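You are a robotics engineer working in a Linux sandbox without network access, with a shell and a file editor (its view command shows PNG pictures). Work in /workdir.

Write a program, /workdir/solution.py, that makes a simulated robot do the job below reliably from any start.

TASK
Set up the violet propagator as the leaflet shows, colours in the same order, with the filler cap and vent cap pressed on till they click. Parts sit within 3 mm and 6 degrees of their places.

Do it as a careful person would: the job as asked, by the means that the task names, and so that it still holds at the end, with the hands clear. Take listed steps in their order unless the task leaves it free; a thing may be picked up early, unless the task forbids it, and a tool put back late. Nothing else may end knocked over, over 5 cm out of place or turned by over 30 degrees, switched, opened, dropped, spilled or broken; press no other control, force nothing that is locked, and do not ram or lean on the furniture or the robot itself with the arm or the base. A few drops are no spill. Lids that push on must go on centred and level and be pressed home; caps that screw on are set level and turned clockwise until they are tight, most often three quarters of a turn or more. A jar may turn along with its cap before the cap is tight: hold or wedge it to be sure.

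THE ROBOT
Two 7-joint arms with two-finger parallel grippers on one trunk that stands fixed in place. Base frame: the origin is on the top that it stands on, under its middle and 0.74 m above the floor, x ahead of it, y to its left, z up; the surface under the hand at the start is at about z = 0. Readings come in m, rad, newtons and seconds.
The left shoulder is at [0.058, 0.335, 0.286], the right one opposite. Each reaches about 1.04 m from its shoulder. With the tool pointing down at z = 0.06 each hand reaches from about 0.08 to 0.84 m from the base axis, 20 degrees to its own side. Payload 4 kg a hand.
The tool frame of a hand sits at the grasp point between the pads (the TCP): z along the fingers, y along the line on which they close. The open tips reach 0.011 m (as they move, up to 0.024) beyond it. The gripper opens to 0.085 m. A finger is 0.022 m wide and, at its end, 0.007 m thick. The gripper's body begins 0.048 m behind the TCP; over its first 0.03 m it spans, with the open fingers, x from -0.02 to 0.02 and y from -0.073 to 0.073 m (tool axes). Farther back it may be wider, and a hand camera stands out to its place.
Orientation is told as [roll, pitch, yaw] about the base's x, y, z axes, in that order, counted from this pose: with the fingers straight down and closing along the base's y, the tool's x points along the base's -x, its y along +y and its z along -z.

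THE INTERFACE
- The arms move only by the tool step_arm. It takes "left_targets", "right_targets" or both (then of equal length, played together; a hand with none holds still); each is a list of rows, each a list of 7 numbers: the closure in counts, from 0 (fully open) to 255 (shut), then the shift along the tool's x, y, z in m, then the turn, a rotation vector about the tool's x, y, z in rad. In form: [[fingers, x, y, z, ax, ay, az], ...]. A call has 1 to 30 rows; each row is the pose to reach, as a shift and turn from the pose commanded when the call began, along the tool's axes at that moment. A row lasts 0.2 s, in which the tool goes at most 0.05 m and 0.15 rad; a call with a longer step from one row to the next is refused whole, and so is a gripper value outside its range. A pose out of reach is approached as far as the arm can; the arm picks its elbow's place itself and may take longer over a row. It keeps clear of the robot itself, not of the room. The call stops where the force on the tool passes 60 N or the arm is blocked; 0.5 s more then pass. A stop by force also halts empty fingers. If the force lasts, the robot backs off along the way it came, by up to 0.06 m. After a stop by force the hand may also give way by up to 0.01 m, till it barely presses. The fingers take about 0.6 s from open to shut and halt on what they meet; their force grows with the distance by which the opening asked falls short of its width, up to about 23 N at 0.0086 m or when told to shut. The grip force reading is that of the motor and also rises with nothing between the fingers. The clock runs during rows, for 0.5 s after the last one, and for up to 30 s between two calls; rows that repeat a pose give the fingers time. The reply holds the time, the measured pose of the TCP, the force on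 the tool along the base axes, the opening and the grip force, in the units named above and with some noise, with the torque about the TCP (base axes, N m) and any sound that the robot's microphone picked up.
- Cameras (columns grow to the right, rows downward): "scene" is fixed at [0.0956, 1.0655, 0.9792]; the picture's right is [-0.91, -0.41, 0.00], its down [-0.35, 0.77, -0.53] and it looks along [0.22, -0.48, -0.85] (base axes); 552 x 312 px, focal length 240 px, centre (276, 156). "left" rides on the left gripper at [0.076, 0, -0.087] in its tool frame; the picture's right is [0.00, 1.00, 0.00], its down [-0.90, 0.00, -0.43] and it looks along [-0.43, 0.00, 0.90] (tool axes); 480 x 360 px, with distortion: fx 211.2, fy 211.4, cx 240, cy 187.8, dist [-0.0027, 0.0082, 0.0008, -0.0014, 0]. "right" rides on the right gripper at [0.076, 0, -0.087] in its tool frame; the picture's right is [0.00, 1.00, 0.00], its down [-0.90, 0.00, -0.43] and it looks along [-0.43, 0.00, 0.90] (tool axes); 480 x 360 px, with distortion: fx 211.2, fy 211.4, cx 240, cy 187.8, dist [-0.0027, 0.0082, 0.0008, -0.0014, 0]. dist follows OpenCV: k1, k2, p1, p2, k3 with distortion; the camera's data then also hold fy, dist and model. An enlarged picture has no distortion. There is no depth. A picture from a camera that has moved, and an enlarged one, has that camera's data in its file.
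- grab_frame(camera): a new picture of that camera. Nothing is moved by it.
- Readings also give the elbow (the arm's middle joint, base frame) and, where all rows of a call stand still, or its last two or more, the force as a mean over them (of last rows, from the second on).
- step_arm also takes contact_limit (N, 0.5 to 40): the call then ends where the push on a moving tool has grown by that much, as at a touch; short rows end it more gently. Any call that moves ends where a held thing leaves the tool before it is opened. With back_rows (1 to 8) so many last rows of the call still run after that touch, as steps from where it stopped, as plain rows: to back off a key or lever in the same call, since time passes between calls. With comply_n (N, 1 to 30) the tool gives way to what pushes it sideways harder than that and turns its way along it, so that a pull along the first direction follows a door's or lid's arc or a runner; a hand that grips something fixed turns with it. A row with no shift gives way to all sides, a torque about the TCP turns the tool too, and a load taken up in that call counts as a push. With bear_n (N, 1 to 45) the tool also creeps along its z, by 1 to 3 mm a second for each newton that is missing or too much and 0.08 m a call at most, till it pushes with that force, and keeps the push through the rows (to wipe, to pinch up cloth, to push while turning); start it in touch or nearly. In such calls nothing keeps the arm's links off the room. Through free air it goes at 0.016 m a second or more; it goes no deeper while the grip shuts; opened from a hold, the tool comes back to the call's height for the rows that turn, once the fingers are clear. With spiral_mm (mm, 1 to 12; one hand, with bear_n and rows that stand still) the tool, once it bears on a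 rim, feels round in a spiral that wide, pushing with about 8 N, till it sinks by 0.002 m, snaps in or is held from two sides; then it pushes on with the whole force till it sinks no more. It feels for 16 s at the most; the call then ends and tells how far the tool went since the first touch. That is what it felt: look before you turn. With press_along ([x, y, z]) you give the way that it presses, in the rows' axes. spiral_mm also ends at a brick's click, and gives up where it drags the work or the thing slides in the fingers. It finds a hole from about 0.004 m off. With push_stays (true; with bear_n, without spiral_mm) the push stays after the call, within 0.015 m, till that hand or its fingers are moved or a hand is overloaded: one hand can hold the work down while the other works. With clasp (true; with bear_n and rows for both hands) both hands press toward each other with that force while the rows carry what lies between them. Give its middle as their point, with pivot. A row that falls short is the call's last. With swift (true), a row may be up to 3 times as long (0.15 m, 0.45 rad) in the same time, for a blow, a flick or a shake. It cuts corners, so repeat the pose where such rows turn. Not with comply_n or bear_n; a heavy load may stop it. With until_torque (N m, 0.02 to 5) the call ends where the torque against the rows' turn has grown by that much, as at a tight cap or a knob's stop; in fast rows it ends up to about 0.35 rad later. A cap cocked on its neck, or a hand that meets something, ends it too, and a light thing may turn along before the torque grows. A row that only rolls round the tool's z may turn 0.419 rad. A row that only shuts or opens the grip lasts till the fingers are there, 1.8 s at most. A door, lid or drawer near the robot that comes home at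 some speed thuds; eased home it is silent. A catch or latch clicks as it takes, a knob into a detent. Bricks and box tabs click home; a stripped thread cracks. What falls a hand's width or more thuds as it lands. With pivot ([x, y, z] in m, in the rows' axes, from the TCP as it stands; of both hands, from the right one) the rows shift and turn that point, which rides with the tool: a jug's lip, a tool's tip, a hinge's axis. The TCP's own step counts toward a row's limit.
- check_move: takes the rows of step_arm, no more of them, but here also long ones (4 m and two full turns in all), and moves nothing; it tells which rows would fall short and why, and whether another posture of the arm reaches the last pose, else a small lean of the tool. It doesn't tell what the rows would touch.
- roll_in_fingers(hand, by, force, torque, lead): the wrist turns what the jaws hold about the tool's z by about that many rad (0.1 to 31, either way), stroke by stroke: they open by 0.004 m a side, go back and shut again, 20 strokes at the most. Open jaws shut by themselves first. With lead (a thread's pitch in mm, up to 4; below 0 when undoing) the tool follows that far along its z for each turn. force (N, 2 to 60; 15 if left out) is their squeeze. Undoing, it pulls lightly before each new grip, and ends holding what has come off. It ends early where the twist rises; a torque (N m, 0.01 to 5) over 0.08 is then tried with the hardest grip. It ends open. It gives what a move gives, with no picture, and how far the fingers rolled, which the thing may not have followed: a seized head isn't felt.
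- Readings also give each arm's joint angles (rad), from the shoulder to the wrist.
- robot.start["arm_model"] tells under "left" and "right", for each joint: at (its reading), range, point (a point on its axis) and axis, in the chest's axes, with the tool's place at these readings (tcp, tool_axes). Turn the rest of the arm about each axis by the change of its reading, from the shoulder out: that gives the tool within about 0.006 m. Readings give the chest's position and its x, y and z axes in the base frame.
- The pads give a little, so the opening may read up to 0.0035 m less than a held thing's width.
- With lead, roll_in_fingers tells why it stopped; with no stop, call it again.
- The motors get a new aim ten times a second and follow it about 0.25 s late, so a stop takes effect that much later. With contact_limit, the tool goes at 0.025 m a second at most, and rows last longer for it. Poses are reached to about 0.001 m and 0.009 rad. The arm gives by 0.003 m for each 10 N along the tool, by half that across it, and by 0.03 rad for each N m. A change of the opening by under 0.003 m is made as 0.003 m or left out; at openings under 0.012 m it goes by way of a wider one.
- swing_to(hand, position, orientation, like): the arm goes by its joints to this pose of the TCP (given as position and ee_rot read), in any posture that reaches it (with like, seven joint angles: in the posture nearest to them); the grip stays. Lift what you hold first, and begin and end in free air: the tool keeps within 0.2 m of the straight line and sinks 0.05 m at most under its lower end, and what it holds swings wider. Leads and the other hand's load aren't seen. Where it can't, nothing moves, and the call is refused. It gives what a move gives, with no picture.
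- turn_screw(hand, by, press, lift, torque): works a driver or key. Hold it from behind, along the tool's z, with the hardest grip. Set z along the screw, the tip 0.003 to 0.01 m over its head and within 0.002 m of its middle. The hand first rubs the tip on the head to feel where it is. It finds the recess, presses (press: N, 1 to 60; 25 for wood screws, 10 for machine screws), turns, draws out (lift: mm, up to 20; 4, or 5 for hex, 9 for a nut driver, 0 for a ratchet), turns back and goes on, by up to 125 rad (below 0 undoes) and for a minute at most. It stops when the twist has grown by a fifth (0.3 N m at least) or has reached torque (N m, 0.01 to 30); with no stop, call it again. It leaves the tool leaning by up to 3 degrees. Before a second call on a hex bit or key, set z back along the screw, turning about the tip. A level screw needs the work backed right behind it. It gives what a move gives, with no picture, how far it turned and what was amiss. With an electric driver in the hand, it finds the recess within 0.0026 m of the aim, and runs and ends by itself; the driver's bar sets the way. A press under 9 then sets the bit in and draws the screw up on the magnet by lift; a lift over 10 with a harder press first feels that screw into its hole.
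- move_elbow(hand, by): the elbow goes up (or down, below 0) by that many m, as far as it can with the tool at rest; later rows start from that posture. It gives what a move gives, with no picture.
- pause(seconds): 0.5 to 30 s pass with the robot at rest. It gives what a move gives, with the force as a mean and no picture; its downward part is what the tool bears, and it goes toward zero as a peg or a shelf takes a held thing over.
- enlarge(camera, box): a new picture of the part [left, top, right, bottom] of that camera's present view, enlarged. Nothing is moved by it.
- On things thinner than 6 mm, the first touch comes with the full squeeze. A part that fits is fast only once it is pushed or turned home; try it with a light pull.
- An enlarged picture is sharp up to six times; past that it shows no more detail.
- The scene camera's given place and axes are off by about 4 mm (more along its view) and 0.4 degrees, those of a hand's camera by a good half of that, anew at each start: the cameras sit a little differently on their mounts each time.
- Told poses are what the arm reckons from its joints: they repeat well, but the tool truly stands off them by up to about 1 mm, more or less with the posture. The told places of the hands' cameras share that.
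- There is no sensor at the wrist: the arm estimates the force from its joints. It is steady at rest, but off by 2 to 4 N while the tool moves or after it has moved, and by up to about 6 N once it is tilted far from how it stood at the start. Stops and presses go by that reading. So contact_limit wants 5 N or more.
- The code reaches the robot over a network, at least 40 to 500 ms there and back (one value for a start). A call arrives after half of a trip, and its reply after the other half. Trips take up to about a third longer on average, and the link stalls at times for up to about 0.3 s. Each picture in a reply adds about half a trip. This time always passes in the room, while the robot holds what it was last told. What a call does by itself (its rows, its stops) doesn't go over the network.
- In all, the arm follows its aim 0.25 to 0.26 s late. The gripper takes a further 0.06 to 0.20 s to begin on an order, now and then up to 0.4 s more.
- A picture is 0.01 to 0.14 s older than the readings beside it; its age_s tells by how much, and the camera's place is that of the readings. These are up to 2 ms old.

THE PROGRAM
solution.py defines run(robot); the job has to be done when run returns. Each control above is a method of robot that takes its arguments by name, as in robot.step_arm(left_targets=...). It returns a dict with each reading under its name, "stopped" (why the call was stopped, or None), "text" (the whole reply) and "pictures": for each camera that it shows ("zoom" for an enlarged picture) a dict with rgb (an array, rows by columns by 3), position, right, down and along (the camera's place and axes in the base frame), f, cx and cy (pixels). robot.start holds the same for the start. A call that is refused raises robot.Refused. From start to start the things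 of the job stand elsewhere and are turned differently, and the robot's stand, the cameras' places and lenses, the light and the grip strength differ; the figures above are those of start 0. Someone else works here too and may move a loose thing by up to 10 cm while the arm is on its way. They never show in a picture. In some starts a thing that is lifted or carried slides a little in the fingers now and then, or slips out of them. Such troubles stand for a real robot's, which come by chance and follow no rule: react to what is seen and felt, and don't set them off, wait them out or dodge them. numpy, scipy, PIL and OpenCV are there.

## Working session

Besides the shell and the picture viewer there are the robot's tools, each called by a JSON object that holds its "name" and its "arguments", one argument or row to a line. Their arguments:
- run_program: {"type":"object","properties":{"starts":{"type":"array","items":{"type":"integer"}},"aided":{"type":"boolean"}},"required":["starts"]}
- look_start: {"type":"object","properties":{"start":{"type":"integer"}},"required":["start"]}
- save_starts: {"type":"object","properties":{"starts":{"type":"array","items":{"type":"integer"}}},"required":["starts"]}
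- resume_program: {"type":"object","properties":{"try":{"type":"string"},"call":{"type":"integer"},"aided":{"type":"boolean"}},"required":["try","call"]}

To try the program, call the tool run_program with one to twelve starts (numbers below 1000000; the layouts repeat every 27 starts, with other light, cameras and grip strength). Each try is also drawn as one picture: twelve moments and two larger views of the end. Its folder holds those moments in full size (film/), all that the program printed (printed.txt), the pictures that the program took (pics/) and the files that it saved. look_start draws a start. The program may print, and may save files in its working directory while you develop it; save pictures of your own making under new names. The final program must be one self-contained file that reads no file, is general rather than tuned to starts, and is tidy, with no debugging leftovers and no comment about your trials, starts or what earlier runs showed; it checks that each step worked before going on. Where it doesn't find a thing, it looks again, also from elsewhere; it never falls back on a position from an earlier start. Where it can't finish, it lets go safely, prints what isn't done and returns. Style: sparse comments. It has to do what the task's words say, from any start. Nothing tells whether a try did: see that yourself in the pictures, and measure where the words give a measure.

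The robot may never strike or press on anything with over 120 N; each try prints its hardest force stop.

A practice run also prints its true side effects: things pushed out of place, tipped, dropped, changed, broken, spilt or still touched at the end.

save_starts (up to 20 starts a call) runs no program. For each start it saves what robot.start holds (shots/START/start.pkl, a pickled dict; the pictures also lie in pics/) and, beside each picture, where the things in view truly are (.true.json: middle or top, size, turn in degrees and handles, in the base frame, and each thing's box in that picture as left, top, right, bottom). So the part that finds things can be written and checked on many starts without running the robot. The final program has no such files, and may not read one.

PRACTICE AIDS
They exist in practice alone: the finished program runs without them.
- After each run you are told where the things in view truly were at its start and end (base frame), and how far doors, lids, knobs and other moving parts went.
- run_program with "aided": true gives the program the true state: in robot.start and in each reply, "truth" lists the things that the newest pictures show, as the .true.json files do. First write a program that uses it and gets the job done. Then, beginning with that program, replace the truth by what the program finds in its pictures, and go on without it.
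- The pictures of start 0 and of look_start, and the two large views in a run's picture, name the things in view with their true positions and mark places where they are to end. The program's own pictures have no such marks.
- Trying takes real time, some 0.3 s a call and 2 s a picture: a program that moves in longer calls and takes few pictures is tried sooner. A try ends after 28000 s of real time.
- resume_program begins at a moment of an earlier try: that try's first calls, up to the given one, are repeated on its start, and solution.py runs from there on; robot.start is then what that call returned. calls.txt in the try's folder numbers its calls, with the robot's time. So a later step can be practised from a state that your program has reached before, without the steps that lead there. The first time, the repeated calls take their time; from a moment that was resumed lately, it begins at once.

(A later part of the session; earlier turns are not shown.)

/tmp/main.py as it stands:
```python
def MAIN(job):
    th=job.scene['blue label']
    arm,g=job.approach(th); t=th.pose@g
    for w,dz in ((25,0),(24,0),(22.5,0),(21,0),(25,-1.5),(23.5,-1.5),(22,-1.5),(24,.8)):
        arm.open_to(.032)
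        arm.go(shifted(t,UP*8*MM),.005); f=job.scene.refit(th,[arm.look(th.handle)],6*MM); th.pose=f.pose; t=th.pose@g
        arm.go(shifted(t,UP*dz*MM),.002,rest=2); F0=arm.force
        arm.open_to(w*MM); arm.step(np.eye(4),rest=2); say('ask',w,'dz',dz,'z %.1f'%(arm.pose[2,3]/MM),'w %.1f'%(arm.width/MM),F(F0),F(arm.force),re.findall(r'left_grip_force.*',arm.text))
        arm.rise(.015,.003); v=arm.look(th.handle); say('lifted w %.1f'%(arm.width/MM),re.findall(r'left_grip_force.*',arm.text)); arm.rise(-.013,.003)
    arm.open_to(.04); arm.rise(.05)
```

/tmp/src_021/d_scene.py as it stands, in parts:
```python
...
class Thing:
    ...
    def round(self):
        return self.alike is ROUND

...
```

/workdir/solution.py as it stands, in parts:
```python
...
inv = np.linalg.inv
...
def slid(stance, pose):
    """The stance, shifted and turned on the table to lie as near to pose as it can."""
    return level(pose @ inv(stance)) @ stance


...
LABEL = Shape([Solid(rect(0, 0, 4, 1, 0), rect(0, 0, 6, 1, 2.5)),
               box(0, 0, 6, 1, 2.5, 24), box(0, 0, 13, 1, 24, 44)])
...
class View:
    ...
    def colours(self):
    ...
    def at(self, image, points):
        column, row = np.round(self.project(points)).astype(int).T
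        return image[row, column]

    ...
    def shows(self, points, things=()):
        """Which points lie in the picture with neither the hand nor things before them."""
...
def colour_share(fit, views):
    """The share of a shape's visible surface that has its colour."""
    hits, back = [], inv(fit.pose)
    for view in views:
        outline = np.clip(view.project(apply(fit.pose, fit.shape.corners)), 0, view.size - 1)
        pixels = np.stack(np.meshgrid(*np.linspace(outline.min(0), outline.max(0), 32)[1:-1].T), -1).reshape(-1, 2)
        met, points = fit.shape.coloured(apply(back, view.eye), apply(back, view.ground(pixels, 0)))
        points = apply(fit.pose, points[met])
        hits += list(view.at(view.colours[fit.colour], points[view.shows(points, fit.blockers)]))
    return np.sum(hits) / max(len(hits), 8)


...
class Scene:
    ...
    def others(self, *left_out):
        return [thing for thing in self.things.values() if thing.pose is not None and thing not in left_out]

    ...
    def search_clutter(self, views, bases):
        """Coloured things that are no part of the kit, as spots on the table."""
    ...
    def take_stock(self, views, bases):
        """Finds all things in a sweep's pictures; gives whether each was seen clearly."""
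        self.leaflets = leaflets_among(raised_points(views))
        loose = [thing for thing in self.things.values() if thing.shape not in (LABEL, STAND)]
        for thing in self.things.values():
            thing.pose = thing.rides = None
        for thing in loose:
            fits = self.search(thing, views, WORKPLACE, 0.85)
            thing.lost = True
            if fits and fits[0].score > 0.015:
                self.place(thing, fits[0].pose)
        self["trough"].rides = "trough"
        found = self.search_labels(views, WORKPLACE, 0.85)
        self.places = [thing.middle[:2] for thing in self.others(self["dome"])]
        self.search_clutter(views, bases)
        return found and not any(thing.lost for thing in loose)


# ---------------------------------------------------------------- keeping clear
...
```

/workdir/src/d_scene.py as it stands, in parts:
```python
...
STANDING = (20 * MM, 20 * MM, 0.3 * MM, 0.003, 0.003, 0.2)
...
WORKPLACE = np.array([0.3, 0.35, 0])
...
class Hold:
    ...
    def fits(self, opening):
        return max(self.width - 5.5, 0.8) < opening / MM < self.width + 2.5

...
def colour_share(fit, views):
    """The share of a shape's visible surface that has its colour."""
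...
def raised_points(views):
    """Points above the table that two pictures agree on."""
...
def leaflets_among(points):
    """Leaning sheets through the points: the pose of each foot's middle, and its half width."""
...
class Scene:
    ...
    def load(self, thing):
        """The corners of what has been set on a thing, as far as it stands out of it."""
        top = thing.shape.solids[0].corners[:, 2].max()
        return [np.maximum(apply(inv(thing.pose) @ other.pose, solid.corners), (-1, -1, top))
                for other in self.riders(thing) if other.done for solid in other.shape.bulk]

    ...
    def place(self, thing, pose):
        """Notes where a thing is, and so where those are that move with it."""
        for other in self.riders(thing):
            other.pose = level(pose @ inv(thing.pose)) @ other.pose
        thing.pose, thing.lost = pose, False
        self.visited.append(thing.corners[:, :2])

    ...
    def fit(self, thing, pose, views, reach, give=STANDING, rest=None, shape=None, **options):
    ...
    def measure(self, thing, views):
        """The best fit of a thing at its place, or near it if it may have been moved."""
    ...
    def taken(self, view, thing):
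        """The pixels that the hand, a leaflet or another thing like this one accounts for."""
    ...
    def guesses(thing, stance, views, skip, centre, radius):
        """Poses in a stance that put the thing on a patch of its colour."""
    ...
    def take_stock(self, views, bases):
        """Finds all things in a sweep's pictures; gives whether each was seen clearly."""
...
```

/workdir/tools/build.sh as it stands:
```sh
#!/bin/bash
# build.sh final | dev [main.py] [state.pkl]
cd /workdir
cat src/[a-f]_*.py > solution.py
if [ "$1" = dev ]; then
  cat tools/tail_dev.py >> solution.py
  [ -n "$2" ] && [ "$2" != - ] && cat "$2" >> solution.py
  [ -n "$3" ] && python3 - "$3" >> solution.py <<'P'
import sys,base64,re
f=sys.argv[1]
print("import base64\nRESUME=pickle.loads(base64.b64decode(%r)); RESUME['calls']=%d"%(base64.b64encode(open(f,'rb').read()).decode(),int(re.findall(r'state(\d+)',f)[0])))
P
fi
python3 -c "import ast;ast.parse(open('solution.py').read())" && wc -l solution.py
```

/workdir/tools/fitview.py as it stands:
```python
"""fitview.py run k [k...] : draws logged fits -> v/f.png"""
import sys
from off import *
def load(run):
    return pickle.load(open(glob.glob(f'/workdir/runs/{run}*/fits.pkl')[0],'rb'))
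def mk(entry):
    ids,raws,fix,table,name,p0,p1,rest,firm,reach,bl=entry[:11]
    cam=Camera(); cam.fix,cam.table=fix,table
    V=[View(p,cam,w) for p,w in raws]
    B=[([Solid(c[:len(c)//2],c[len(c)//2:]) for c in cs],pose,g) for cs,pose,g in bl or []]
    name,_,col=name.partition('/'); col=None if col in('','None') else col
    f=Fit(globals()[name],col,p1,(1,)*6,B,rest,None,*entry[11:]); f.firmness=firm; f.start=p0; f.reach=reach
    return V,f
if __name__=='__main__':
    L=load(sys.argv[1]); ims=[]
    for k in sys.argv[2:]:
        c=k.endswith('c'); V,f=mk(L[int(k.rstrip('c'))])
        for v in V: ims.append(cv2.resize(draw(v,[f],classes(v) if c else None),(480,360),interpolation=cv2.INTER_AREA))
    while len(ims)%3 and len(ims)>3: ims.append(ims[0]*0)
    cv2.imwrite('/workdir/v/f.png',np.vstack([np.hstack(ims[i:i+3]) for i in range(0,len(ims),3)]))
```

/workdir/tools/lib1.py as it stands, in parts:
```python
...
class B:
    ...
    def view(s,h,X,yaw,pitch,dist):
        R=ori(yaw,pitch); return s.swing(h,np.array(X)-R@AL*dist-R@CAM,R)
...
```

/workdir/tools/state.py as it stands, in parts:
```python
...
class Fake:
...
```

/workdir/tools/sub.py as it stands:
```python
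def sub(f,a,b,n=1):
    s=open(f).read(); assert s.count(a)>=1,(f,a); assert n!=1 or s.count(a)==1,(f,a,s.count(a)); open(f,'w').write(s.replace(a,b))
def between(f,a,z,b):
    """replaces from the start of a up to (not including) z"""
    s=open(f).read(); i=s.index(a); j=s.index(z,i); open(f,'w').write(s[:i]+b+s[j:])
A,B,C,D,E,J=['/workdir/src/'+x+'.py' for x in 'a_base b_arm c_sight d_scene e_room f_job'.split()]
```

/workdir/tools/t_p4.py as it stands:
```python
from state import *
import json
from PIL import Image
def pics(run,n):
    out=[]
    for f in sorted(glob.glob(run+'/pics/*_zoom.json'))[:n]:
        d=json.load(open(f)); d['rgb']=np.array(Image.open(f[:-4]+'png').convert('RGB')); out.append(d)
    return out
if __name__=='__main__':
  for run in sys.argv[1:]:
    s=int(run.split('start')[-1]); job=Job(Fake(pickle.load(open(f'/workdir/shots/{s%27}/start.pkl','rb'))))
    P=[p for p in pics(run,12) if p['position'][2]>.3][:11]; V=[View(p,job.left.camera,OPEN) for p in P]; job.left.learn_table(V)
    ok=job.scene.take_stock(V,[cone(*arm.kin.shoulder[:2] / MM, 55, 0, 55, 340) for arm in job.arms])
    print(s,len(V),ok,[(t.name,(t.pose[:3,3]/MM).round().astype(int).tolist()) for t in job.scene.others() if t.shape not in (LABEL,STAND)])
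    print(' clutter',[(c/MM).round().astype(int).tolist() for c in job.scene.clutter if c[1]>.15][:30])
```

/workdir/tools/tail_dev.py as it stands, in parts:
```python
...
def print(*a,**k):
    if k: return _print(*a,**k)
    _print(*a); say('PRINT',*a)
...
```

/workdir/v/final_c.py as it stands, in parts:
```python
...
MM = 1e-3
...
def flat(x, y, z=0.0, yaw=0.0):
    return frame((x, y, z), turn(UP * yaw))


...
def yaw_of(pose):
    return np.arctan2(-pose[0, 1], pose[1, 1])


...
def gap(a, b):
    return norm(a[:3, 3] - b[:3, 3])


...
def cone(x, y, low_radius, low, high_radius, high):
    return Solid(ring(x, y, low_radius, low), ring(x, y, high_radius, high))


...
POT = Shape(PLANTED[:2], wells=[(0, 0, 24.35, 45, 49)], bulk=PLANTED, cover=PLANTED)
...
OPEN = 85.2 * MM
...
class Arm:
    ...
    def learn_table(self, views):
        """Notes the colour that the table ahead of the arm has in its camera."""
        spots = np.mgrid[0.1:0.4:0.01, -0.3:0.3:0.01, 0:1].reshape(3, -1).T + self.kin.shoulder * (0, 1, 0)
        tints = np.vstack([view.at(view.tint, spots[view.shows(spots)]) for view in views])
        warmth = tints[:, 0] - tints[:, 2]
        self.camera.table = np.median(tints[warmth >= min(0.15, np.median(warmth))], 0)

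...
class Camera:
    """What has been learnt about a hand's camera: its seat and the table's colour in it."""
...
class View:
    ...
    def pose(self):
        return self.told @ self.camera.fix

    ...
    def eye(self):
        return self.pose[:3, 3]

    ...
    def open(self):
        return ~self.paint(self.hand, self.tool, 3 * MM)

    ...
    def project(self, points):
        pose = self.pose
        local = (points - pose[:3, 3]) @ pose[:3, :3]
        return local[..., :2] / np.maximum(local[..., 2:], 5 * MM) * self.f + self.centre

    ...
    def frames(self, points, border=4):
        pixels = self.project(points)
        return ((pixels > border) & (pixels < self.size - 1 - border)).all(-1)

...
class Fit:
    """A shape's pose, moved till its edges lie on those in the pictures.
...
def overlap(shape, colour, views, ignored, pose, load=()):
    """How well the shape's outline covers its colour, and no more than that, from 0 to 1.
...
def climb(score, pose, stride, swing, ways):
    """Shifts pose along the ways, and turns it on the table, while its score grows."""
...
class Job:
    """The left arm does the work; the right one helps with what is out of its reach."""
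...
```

View /workdir/v/f.png

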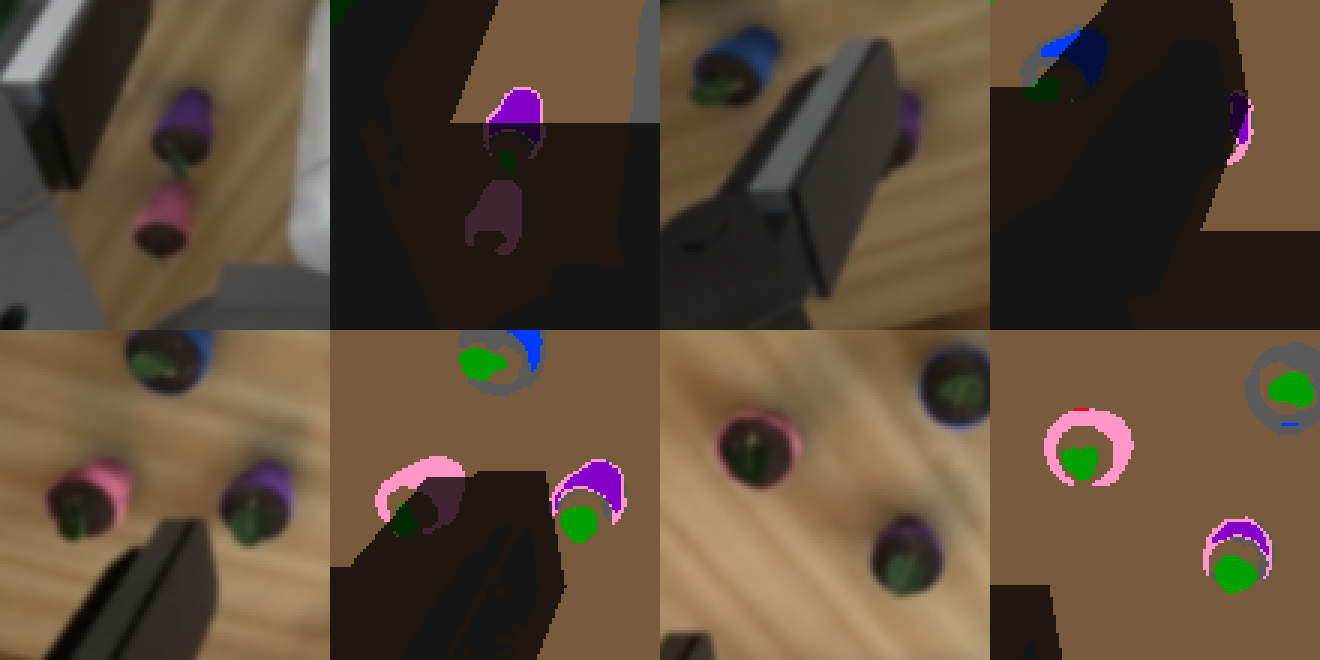

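```bash
cd /workdir/tools; cat > t_p6.py <<'P'
from t_p4 import *
run='../runs/042_start184'; job=Job(Fake(pickle.load(open(f'/workdir/shots/22/start.pkl','rb'))))
P=[p for p in pics(run,12) if p['position'][2]>.3][:11]; V=[View(p,job.left.camera,OPEN) for p in P]; job.left.learn_table(V); sc=job.scene
sc['trough'].pose=flat(.375,.585,0,np.radians(-88)); sc['holder'].pose=flat(.315,.858,0,0); sc.leaflets=leaflets_among(raised_points(V))
th=sc['pink pot']; skip=[sc.taken(v,th) for v in V]; cover=partial(overlap,POT,'pink',V,skip)
G=sc.guesses(th,th.stance,V,skip,WORKPLACE,.85); print(len(G))
for p in sorted(G,key=cover,reverse=True)[:16]:
    s,q=climb(cover,p,.0104,0,np.eye(3)[:2]); print((p[:2,3]/MM).round(),'%.2f'%cover(p),'->',(q[:2,3]/MM).round(),'%.2f'%s)
print('near true',[((p[:2,3]/MM).round(),round(cover(p),2)) for p in G if gap(p,flat(.108,.617))<.04], cover(flat(.108,.613)))
f=sc.fit(th,flat(.108,.613),V,6*MM); print(f.support,f.share,f.pose[:3,3])
for v,k in zip(V,skip):
    if v.frames(np.array([[.108,.613,.03]])).all(): print('%.2f'%overlap(POT,'pink',[v],[k],flat(.108,.613)),v.project(np.array([.108,.613,.03])).round(),v.eye.round(2))
P
python3 t_p6.py
```

```text
47
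[107. 612.] 0.10 -> [109. 612.] 0.11
[153. 493.] 0.07 -> [145. 489.] 0.14
[115. 603.] 0.05 -> [110. 612.] 0.11
[116. 619.] 0.04 -> [108. 610.] 0.10
[ 95. 607.] 0.04 -> [109. 612.] 0.11
[120. 494.] 0.03 -> [146. 489.] 0.13
[155. 475.] 0.03 -> [144. 491.] 0.14
[132. 473.] 0.03 -> [145. 490.] 0.14
[135. 505.] 0.02 -> [146. 490.] 0.14
[367. -48.] 0.02 -> [373. -51.] 0.02
[156. 467.] 0.02 -> [145. 489.] 0.14
[ 399. -110.] 0.02 -> [ 387. -105.] 0.04
[ 359. -458.] 0.02 -> [ 354. -471.] 0.02
[ 369. -109.] 0.01 -> [ 389. -104.] 0.04
[536. 353.] 0.01 -> [546. 383.] 0.03
[527. 355.] 0.01 -> [529. 354.] 0.01
near true [(array([116., 619.]), np.float64(0.04)), (array([107., 612.]), np.float64(0.1)), (array([ 95., 607.]), np.float64(0.04)), (array([115., 603.]), np.float64(0.05))] 0.10246523800344766
0.6034890499402722 0.8448275862068966 [1.09780177e-01 6.12384629e-01 3.51614560e-04]
0.00 [173. 319.] [0.26 0.01 0.45]
0.00 [130. 276.] [0.42 0.2  0.45]
0.09 [128. 215.] [0.42 0.45 0.45]
0.12 [182. 161.] [0.27 0.65 0.45]
0.08 [274. 154.] [0.03 0.71 0.45]
0.07 [275. 268.] [0.03 0.64 0.48]
0.11 [195. 269.] [0.2  0.6  0.48]
0.00 [120. 320.] [0.32 0.49 0.48]
```

```bash
cd /workdir/tools; cat t_re.py | head -30; cat > t_c1.py <<'P'
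from t_dome import *
def shares(shape,pose,V,blk=()):
    return [colour_share(Fit(shape,c,pose,STANDING,blk,pose),V) for c in ('pink','purple')]
for run in sys.argv[1:]:
    try: sc,V,_=load(run)
    except Exception: continue
    o='%s survey pink %.2f/%.2f purple %.2f/%.2f'%(run[-3:],*shares(POT,sc['pink pot'].pose,V),*shares(POT,sc['purple pot'].pose,V)[::-1])
    R={}
    if os.path.exists(run+'/fits.pkl'):
      for e in pickle.load(open(run+'/fits.pkl','rb')):
        if e[4] in ('POT/pink','POT/purple','LABEL/pink','LABEL/purple') and len(R.setdefault(e[4],{}))<6 and tuple(e[0]) not in R[e[4]]:
            cam=Camera(); cam.fix,cam.table=e[2],e[3]; s=shares(globals()[e[4].split('/')[0]],e[6],[View(p,cam,w) for p,w in e[1]])
            R[e[4]][tuple(e[0])]=s if 'pink' in e[4] else s[::-1]
    for k in sorted(R): o+=' | %s %.2f/%.2f'%(k[0]+k.split('/')[1][:2],*min(R[k].values(),key=lambda s:s[0]/(s[1]+.05)))
    print(o,flush=True)
P
R=($(for d in ../runs/03[2-8]* ../runs/041*; do [ -f $d/survey.pkl ] && echo $d; done)); n=${#R[@]}; time (OMP_NUM_THREADS=1 timeout 280 python3 t_c1.py ${R[@]:0:n/2} > /tmp/a.txt 2>&1 & OMP_NUM_THREADS=1 timeout 280 python3 t_c1.py ${R[@]:n/2} > /tmp/b.txt 2>&1; wait); cat /tmp/a.txt /tmp/b.txt | cut -c1-160
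```

```text
# t_re.py RUN STATE NAME k... : repeats searches on saved views
from state import *
from fitview import load,mk
import time
run,n,name=sys.argv[1],int(sys.argv[2]),sys.argv[3]; L=load(run)
for k in map(int,sys.argv[4:]):
    job=load_job(run,n); S=job.scene; th=S[name]; th.held=False; V,f=mk(L[k]); V[0].camera.fitted=True
    t=time.time(); R=S.search(th,V,f.middle,0.3,True)
    print(k,len(V),[('%.2f sup %.2f t%.0f%s'%(f.score,f.support,np.degrees(tilt_of(f.pose)),'F'*(f.rest is f.pose)),np.round(f.middle/MM).astype(int).tolist()) for f in R[:3]],'%.1fs'%(time.time()-t))
153 survey pink 0.81/0.00 purple 0.46/0.22 | Ppi 0.75/0.03
154 survey pink 0.85/0.00 purple 0.55/0.16 | Lpi 0.72/0.13 | Ppi 0.86/0.04 | Ppu 0.76/0.12
155 survey pink 0.79/0.00 purple 0.48/0.20 | Lpi 0.89/0.04 | Lpu 0.65/0.19 | Ppi 0.92/0.06 | Ppu 0.70/0.12
156 survey pink 0.81/0.00 purple 0.46/0.17 | Lpi 0.94/0.00 | Lpu 0.93/0.07 | Ppi 0.76/0.10 | Ppu 0.66/0.21
162 survey pink 0.70/0.00 purple 0.66/0.12 | Lpi 0.90/0.00 | Ppi 0.83/0.03 | Ppu 0.51/0.04
163 survey pink 0.75/0.00 purple 0.53/0.21 | Lpi 0.68/0.00 | Lpu 0.56/0.23 | Ppi 0.10/0.04 | Ppu 0.74/0.20
164 survey pink 0.88/0.00 purple 0.46/0.32 | Ppi 0.79/0.03
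165 survey pink 0.80/0.01 purple 0.63/0.13 | Lpi 0.47/0.00 | Ppi 0.87/0.09 | Ppu 0.85/0.04
167 survey pink 0.76/0.00 purple 0.56/0.18
168 survey pink 0.55/0.00 purple 0.45/0.21 | Lpi 0.76/0.00 | Lpu 0.82/0.15 | Ppi 0.33/0.16 | Ppu 0.74/0.20
169 survey pink 0.80/0.00 purple 0.44/0.28 | Lpi 0.90/0.00 | Ppi 0.84/0.02 | Ppu 0.80/0.11
170 survey pink 0.79/0.00 purple 0.45/0.16 | Ppi 0.41/0.00
171 survey pink 0.80/0.00 purple 0.63/0.19 | Lpi 0.95/0.00 | Lpu 0.76/0.21 | Ppi 0.20/0.00 | Ppu 0.77/0.11
166 survey pink 0.70/0.08 purple 0.62/0.14 | Lpi 0.72/0.23 | Lpu 0.78/0.11 | Ppi 0.72/0.14 | Ppu 0.88/0.06
172 survey pink 0.70/0.00 purple 0.60/0.17 | Lpi 0.81/0.00 | Lpu 0.77/0.11 | Ppi 0.69/0.00 | Ppu 0.78/0.15
173 survey pink 0.85/0.00 purple 0.41/0.22 | Lpi 0.88/0.00 | Lpu 0.33/0.18 | Ppi 0.33/0.01 | Ppu 0.72/0.14
174 survey pink 0.63/0.00 purple 0.62/0.08 | Lpi 0.84/0.06 | Lpu 0.67/0.22 | Ppi 0.85/0.01 | Ppu 0.67/0.23
176 survey pink 0.70/0.00 purple 0.57/0.12 | Lpi 0.96/0.00 | Lpu 0.67/0.32 | Ppi 0.65/0.02 | Ppu 0.82/0.10
178 survey pink 0.91/0.01 purple 0.76/0.11 | Lpi 0.81/0.12 | Lpu 0.90/0.07 | Ppi 0.76/0.05 | Ppu 0.77/0.14
179 survey pink 0.76/0.00 purple 0.53/0.24 | Lpi 0.91/0.00 | Lpu 0.62/0.29 | Ppi 0.80/0.10 | Ppu 0.79/0.16
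180 survey pink 0.81/0.00 purple 0.45/0.17 | Lpi 0.81/0.07 | Lpu 0.81/0.15 | Ppi 0.75/0.04 | Ppu 0.67/0.13
real	0m10.673s
user	0m13.636s
sys	0m2.749s
```

```bash
cd /workdir; python3 - <<'P'
exec(open('/workdir/tools/sub.py').read())
sub(D,'''    """The share of a shape's visible surface that has its colour."""
    hits, back = [], inv(fit.pose)
''','''    """The share of a shape's visible surface that has its colour; next to none if a like colour outweighs it."""
    hits, back = [], inv(fit.pose)
    like = {"pink": "purple", "purple": "pink"}.get(fit.colour, fit.colour)
''')
sub(D,"""        hits += list(view.at(view.colours[fit.colour], points[view.shows(points, fit.blockers)]))
    return np.sum(hits) / max(len(hits), 8)
""","""        points = points[view.shows(points, fit.blockers)]
        hits += zip(view.at(view.colours[fit.colour], points), view.at(view.colours[like], points))
    own, other = np.reshape(hits, (-1, 2)).sum(0)
    return own / max(len(hits), 8) * min(1, (own + 1) / (other + 1)) ** 6
""")
sub(D,"""        self.search_clutter(views, bases)
""","""        self.search_clutter(views, bases)
        for thing in self.others():
            thing.pose = slid(thing.stance, thing.pose)
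""")
P
tools/build.sh final; awk 'length>120' solution.py | wc -l; cd tools; cat >> t_p4.py <<'P'
    for t in job.scene.others():
        if t.shape is LABEL: print('  ',t.name,(t.pose[:3,3]/MM).round(),end='')
    print()
P
(OMP_NUM_THREADS=1 python3 t_p4.py ../runs/042_start184 ../runs/042_start186 ../runs/042_start205 & OMP_NUM_THREADS=1 python3 t_p4.py ../runs/042_start185 ../runs/042_start187 ../runs/033_start164; wait) 2>&1 | cut -c1-420
```

```text
2000 solution.py
0
185 11 True [('trough', [347, 545, 0]), ('holder', [365, 841, 0]), ('pink pot', [187, 496, 0]), ('blue pot', [198, 391, 0]), ('yellow pot', [181, 287, 0]), ('purple pot', [308, 91, 0]), ('filler cap', [89, 512, 0]), ('dome', [378, 1000, 0]), ('vent cap', [101, 635, 0])]
 clutter []
   pink label [332. 254.   8.]   blue label [314. 332.   8.]   yellow label [341. 215.   8.]   purple label [323. 293.   8.]
187 11 True [('trough', [438, 351, 0]), ('holder', [160, 507, 0]), ('pink pot', [204, 344, 0]), ('blue pot', [425, -83, 0]), ('yellow pot', [257, 104, 0]), ('purple pot', [223, -13, 0]), ('filler cap', [192, 192, 0]), ('dome', [329, 774, 0]), ('vent cap', [321, 215, 0])]
 clutter []
   pink label [475.  39.   8.]   blue label [496. 116.   8.]   yellow label [464.   1.   8.]   purple label [485.  78.   8.]
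164 11 True [('trough', [438, 363, 0]), ('holder', [349, 604, 0]), ('pink pot', [323, 235, 0]), ('blue pot', [252, 106, 0]), ('yellow pot', [178, 367, 0]), ('purple pot', [242, 191, 0]), ('filler cap', [152, 256, 0]), ('dome', [508, 772, 0]), ('vent cap', [275, 323, 0])]
 clutter []
   pink label [406.  22.   8.]   blue label [384.  99.   8.]   yellow label [416. -17.   8.]   purple label [395.  60.   8.]
184 11 True [('trough', [374, 580, 0]), ('holder', [315, 852, 0]), ('pink pot', [110, 612, 0]), ('blue pot', [242, 573, 0]), ('yellow pot', [205, 210, 0]), ('purple pot', [145, 491, 0]), ('filler cap', [204, 731, 0]), ('dome', [263, 1001, 0]), ('vent cap', [269, 439, 0])]
 clutter []
   pink label [512. 322.   8.]   blue label [540. 397.   8.]   yellow label [498. 285.   8.]   purple label [526. 360.   8.]
186 11 True [('trough', [346, 553, 0]), ('holder', [217, 808, 0]), ('pink pot', [231, 330, 0]), ('blue pot', [45, 234, 0]), ('yellow pot', [192, 202, 0]), ('purple pot', [434, 251, 0]), ('filler cap', [109, 645, 0]), ('dome', [173, 1008, 0]), ('vent cap', [187, 527, 0])]
 clutter []
   pink label [311. 242.   8.]   blue label [317. 322.   8.]   yellow label [309. 202.   8.]   purple label [314. 282.   8.]
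205 11 True [('trough', [449, 552, 0]), ('holder', [332, 800, 0]), ('pink pot', [285, 689, 0]), ('blue pot', [309, 319, 0]), ('yellow pot', [308, 430, 0]), ('purple pot', [587, 196, 0]), ('filler cap', [151, 654, 0]), ('dome', [296, 976, 0]), ('vent cap', [205, 476, 0])]
 clutter []
   pink label [468. 201.   8.]   blue label [507. 271.   8.]   yellow label [449. 166.   8.]   purple label [488. 236.   8.]
```

```bash
cd /workdir; tools/build.sh final; cp solution.py v/final_d.py; md5sum solution.py
```

```text
2000 solution.py
069bf2092baba9bfc402e0500afb5f96  solution.py
```

{"name": "run_program", "arguments": {
  "starts": [193,211,201,196,198]
}}

```text
start 193: the program ran to its end; ended at 737 s after 344 calls; force stops 0; side effects: none; picture: runs/043_start193/film.png
truly, at the start (base frame, m): water trough middle [0.307, 0.647, 0.024], turned -90.0 degrees; pot holder middle [0.222, 0.92, 0.034], turned 3.0 degrees; pink pot middle [0.154, 0.376, 0.037], turned 88.0 degrees; pink plant label middle [0.332, 0.296, 0.03], turned -81.0 degrees; blue pot middle [0.468, 0.323, 0.037], turned -23.0 degrees; blue plant label middle [0.32, 0.375, 0.03], turned -81.0 degrees; yellow pot middle [0.146, 0.653, 0.037], turned -4.0 degrees; yellow plant label middle [0.338, 0.256, 0.03], turned -81.0 degrees; purple pot middle [0.202, 0.289, 0.037], turned -63.0 degrees; purple plant label middle [0.325, 0.335, 0.03], turned -81.0 degrees; clear dome middle [0.17, 1.086, 0.048], turned 167.0 degrees; filler cap middle [0.192, 0.819, 0.008], turned 47.0 degrees; vent cap middle [0.01, 0.656, 0.007], turned 63.0 degrees; hanger hook middle [0.295, 0.115, 0.071], turned -90.0 degrees; propagator leaflet middle [0.486, 0.614, 0.133], turned -89.0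 degrees; hook block middle [0.295, 0.115, 0.01], turned -90.0 degrees
truly, at the end (base frame, m): water trough middle [0.307, 0.647, 0.024], turned -90.0 degrees; pot holder middle [0.307, 0.648, 0.038], turned -90.0 degrees; pink pot middle [0.32, 0.766, 0.048], turned -112.0 degrees; pink plant label middle [0.27, 0.765, 0.066], turned -89.0 degrees; blue pot middle [0.32, 0.696, 0.048], turned 42.0 degrees; blue plant label middle [0.271, 0.697, 0.066], turned -90.0 degrees; yellow pot middle [0.322, 0.599, 0.048], turned -40.0 degrees; yellow plant label middle [0.272, 0.597, 0.066], turned -90.0 degrees; purple pot middle [0.321, 0.529, 0.048], turned -94.0 degrees; purple plant label middle [0.271, 0.529, 0.066], turned -90.0 degrees; clear dome middle [0.308, 0.648, 0.088], turned 90.0 degrees; filler cap middle [0.273, 0.647, 0.052], turned 76.0 degrees; vent cap middle [0.308, 0.648, 0.134], turned 46.0 degrees; nectar dish middle [0.25, -0.27, 0.048], turned -90.0 degrees
The propagator is set up.

start 211: the program ran to its end; ended at 699 s after 339 calls; force stops 0; side effects: none; picture: runs/043_start211/film.png
truly, at the start (base frame, m): water trough middle [0.375, 0.585, 0.024], turned -88.0 degrees; pot holder middle [0.315, 0.858, 0.034], turned -1.0 degrees; pink pot middle [0.108, 0.617, 0.037], turned 137.0 degrees; pink plant label middle [0.518, 0.323, 0.03], turned -110.0 degrees; blue pot middle [0.243, 0.578, 0.037], turned -20.0 degrees; blue plant label middle [0.546, 0.398, 0.03], turned -110.0 degrees; yellow pot middle [0.206, 0.213, 0.037], turned 12.0 degrees; yellow plant label middle [0.504, 0.286, 0.03], turned -110.0 degrees; purple pot middle [0.146, 0.495, 0.037], turned 126.0 degrees; purple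 plant label middle [0.531, 0.361, 0.03], turned -110.0 degrees; clear dome middle [0.265, 1.011, 0.048], turned -173.0 degrees; filler cap middle [0.204, 0.738, 0.008], turned 158.0 degrees; vent cap middle [0.271, 0.442, 0.007], turned -164.0 degrees; hanger hook middle [0.345, 0.065, 0.071], turned -90.0 degrees; hook block middle [0.345, 0.065, 0.01], turned -90.0 degrees; label stand middle [0.524, 0.342, 0.011], turned -110.0 degrees
truly, at the end (base frame, m): water trough middle [0.375, 0.585, 0.024], turned -88.0 degrees; pot holder middle [0.375, 0.585, 0.038], turned -89.0 degrees; pink pot middle [0.385, 0.703, 0.048], turned 110.0 degrees; pink plant label middle [0.336, 0.703, 0.066], turned -89.0 degrees; blue pot middle [0.388, 0.633, 0.048], turned -41.0 degrees; blue plant label middle [0.338, 0.633, 0.066], turned -88.0 degrees; yellow pot middle [0.39, 0.537, 0.048], turned 90.0 degrees; yellow plant label middle [0.341, 0.534, 0.066], turned -89.0 degrees; purple pot middle [0.391, 0.467, 0.048], turned -8.0 degrees; purple plant label middle [0.344, 0.467, 0.066], turned -89.0 degrees; clear dome middle [0.376, 0.586, 0.088], turned -88.0 degrees; filler cap middle [0.341, 0.584, 0.052], turned 168.0 degrees; vent cap middle [0.376, 0.586, 0.134], turned 137.0 degrees; nectar dish middle [0.3, -0.32, 0.048], turned -90.0 degrees
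The propagator is set up.

start 201: the simulator could not run this start; take another

start 196: the program ran to its end; ended at 846 s after 456 calls; force stops 0; side effects: none; picture: runs/043_start196/film.png
truly, at the start (base frame, m): water trough middle [0.444, 0.561, 0.024], turned -91.0 degrees; pot holder middle [0.214, 0.713, 0.034], turned 55.0 degrees; pink pot middle [0.276, 0.319, 0.037], turned 88.0 degrees; pink plant label middle [0.428, 0.271, 0.03], turned -83.0 degrees; blue pot middle [0.564, 0.224, 0.037], turned 35.0 degrees; blue plant label middle [0.419, 0.35, 0.03], turned -83.0 degrees; yellow pot middle [0.152, 0.261, 0.037], turned 55.0 degrees; yellow plant label middle [0.433, 0.231, 0.03], turned -83.0 degrees; purple pot middle [0.299, 0.22, 0.037], turned -61.0 degrees; purple plant label middle [0.422, 0.311, 0.03], turned -83.0 degrees; clear dome middle [0.481, 1.019, 0.048], turned 7.0 degrees; filler cap middle [0.174, 0.376, 0.008], turned -101.0 degrees; vent cap middle [0.319, 0.457, 0.007], turned 109.0 degrees; hanger hook middle [0.395, 0.015, 0.071], turned -90.0 degrees; propagator leaflet middle [0.63, 0.532, 0.133], turned -93.0 degrees; hook block middle [0.395, 0.015, 0.01], turned -90.0 degrees
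truly, at the end (base frame, m): water trough middle [0.443, 0.568, 0.024], turned -91.0 degrees; pot holder middle [0.443, 0.568, 0.038], turned -92.0 degrees; pink pot middle [0.461, 0.686, 0.048], turned 124.0 degrees; pink plant label middle [0.411, 0.688, 0.066], turned -92.0 degrees; blue pot middle [0.459, 0.616, 0.048], turned 88.0 degrees; blue plant label middle [0.409, 0.618, 0.066], turned -92.0 degrees; yellow pot middle [0.456, 0.52, 0.048], turned 43.0 degrees; yellow plant label middle [0.404, 0.521, 0.066], turned -92.0 degrees; purple pot middle [0.454, 0.449, 0.048], turned 7.0 degrees; purple plant label middle [0.402, 0.451, 0.066], turned -92.0 degrees; clear dome middle [0.443, 0.568, 0.088], turned 88.0 degrees; filler cap middle [0.409, 0.569, 0.052], turned 42.0 degrees; vent cap middle [0.443, 0.568, 0.134], turned 117.0 degrees; nectar dish middle [0.35, -0.37, 0.048], turned -90.0 degrees
Trying again: the dome is not where it was.
Trying again: the dome is not where it was.
The propagator is set up.

start 198: the program ran to its end; ended at 1150 s after 428 calls; force stops 0; side effects: none; picture: runs/043_start198/film.png
truly, at the start (base frame, m): water trough middle [0.331, 0.65, 0.024], turned -94.0 degrees; pot holder middle [0.193, 0.924, 0.034], turned -4.0 degrees; pink pot middle [0.166, 0.33, 0.037], turned -63.0 degrees; pink plant label middle [0.36, 0.342, 0.03], turned -79.0 degrees; blue pot middle [0.188, 0.43, 0.037], turned -157.0 degrees; blue plant label middle [0.344, 0.42, 0.03], turned -79.0 degrees; yellow pot middle [0.474, 0.341, 0.037], turned -174.0 degrees; yellow plant label middle [0.368, 0.303, 0.03], turned -79.0 degrees; purple pot middle [0.232, 0.231, 0.037], turned -176.0 degrees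; purple plant label middle [0.351, 0.381, 0.03], turned -79.0 degrees; clear dome middle [0.372, 1.081, 0.048], turned 8.0 degrees; filler cap middle [0.14, 0.586, 0.008], turned -100.0 degrees; vent cap middle [0.192, 0.516, 0.007], turned 164.0 degrees; hanger hook middle [0.295, 0.115, 0.071], turned -90.0 degrees; propagator leaflet middle [0.537, 0.652, 0.133], turned -90.0 degrees; hook block middle [0.295, 0.115, 0.01], turned -90.0 degrees
truly, at the end (base frame, m): water trough middle [0.331, 0.647, 0.024], turned -94.0 degrees; pot holder middle [0.332, 0.648, 0.038], turned -94.0 degrees; pink pot middle [0.355, 0.765, 0.048], turned 87.0 degrees; pink plant label middle [0.305, 0.769, 0.066], turned -95.0 degrees; blue pot middle [0.349, 0.695, 0.048], turned -129.0 degrees; blue plant label middle [0.299, 0.699, 0.066], turned -95.0 degrees; yellow pot middle [0.342, 0.599, 0.048], turned -132.0 degrees; yellow plant label middle [0.291, 0.604, 0.066], turned -94.0 degrees; purple pot middle [0.338, 0.53, 0.048], turned 110.0 degrees; purple plant label middle [0.285, 0.534, 0.066], turned -94.0 degrees; clear dome middle [0.33, 0.647, 0.088], turned 86.0 degrees; filler cap middle [0.298, 0.651, 0.052], turned -51.0 degrees; vent cap middle [0.33, 0.647, 0.134], turned 158.0 degrees; nectar dish middle [0.25, -0.27, 0.048], turned -90.0 degrees
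Trying again: the holder has moved while it was measured.
Trying again: the holder has moved while it was measured.
Trying again: the holder has moved while it was measured.
Trying again: the holder has moved while it was measured.
Trying again: the holder has moved while it was measured.
Trying again: the holder has moved while it was measured.
Trying again: the holder has moved while it was measured.
Trying again: the labels were not where they seemed to be.
The propagator is set up.
```

```bash
cd /workdir/tools; cat > t_p7.py <<'P'
from t_p4 import *
run='../runs/043_start198'; job=Job(Fake(pickle.load(open(f'/workdir/shots/9/start.pkl','rb'))))
A=pics(run,70); V=[View(p,job.left.camera,OPEN) for p in A[:11]]; job.left.learn_table(V); sc=job.scene
print(sc.take_stock(V,[cone(*arm.kin.shoulder[:2] / MM, 55, 0, 55, 340) for arm in job.arms]))
print([(t.name,(t.pose[:3,3]/MM).round().astype(int).tolist()) for t in sc.others()])
h=sc['holder']; k=12; pickle.dump({n:t.pose for n,t in sc.things.items()},open('/tmp/p198.pkl','wb'))
while k<52:
    W=[View(p,job.left.camera,OPEN) for p in A[k:k+2]]; k+=2
    f=sc.measure(h,W); d=gap(h.pose,f.pose); sc.place(h,f.pose)
    print(k,W[0].eye.round(2),int(W[0].f),int(W[1].f),(f.pose[:3,3]/MM).round(1),'%.1f'%np.degrees(yaw_of(f.pose)),'sup %.2f'%f.support,'moved %.1f'%(d/MM))
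P
python3 t_p7.py; grep -nE "stop|thud|left the" ../runs/043_start196/calls.txt | cut -c1-160 | tail -n 5; sed -n '300,302p' ../runs/043_start196/calls.txt
```

```text
True
[('trough', [327, 654, 0]), ('holder', [189, 925, 0]), ('pink pot', [164, 334, 0]), ('blue pot', [184, 433, 0]), ('yellow pot', [471, 343, 0]), ('purple pot', [228, 234, 0]), ('pink label', [314, 4, 8]), ('blue label', [308, 44, 8]), ('yellow label', [295, 123, 8]), ('purple label', [301, 83, 8]), ('filler cap', [134, 588, 0]), ('dome', [367, 1075, 0]), ('vent cap', [188, 521, 0]), ('stand', [304, 63, 0])]
14 [0.19 0.94 0.27] 210 604 [188.5 923.   -5.4] -4.4 sup 0.83 moved 5.8
16 [0.06 0.92 0.23] 210 488 [196.5 921.1  -3.6] -4.5 sup 0.77 moved 8.5
18 [0.07 0.92 0.23] 210 488 [196.6 921.3  -3.8] -4.5 sup 0.80 moved 0.3
20 [0.2  0.99 0.26] 210 581 [188.6 922.   -4.6] -4.5 sup 0.84 moved 8.1
22 [0.19 0.99 0.26] 210 581 [188.6 921.8  -4.5] -4.4 sup 0.84 moved 0.2
24 [0.06 0.92 0.23] 210 488 [196.5 921.2  -3.8] -4.5 sup 0.76 moved 7.9
26 [0.32 0.92 0.23] 210 488 [187.7 928.2  -3.7] -4.6 sup 0.83 moved 11.2
28 [0.31 0.93 0.23] 210 488 [187.8 928.1  -3.5] -4.6 sup 0.84 moved 0.2
30 [0.19 0.99 0.26] 210 581 [188.5 922.1  -4.6] -4.4 sup 0.83 moved 6.2
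32 [0.06 0.92 0.23] 210 488 [196.8 921.2  -3.9] -4.4 sup 0.77 moved 8.3
34 [0.07 0.92 0.23] 210 488 [196.7 921.3  -3.7] -4.4 sup 0.80 moved 0.3
36 [0.2  0.99 0.26] 210 581 [188.7 921.8  -4.5] -4.5 sup 0.83 moved 8.1
38 [0.19 0.99 0.26] 210 581 [188.6 921.9  -4.5] -4.4 sup 0.82 moved 0.1
40 [0.06 0.92 0.23] 210 488 [196.4 921.1  -3.6] -4.5 sup 0.78 moved 7.9
42 [0.32 0.92 0.23] 210 488 [187.9 928.5  -3.7] -4.5 sup 0.84 moved 11.3
44 [0.31 0.93 0.23] 210 491 [187.8 928.2  -3.8] -4.5 sup 0.84 moved 0.3
46 [0.19 0.99 0.26] 210 581 [188.5 921.8  -4.6] -4.4 sup 0.81 moved 6.5
48 [0.06 0.92 0.23] 210 491 [196.6 921.2  -3.7] -4.5 sup 0.78 moved 8.2
50 [0.07 0.92 0.23] 210 491 [196.6 921.2  -3.9] -4.4 sup 0.79 moved 0.1
52 [0.2  0.99 0.26] 210 581 [188.8 922.   -4.4] -4.4 sup 0.84 moved 7.9
300 554.6 s step_arm
301 556.2 s step_arm
302 556.2 s enlarge
```

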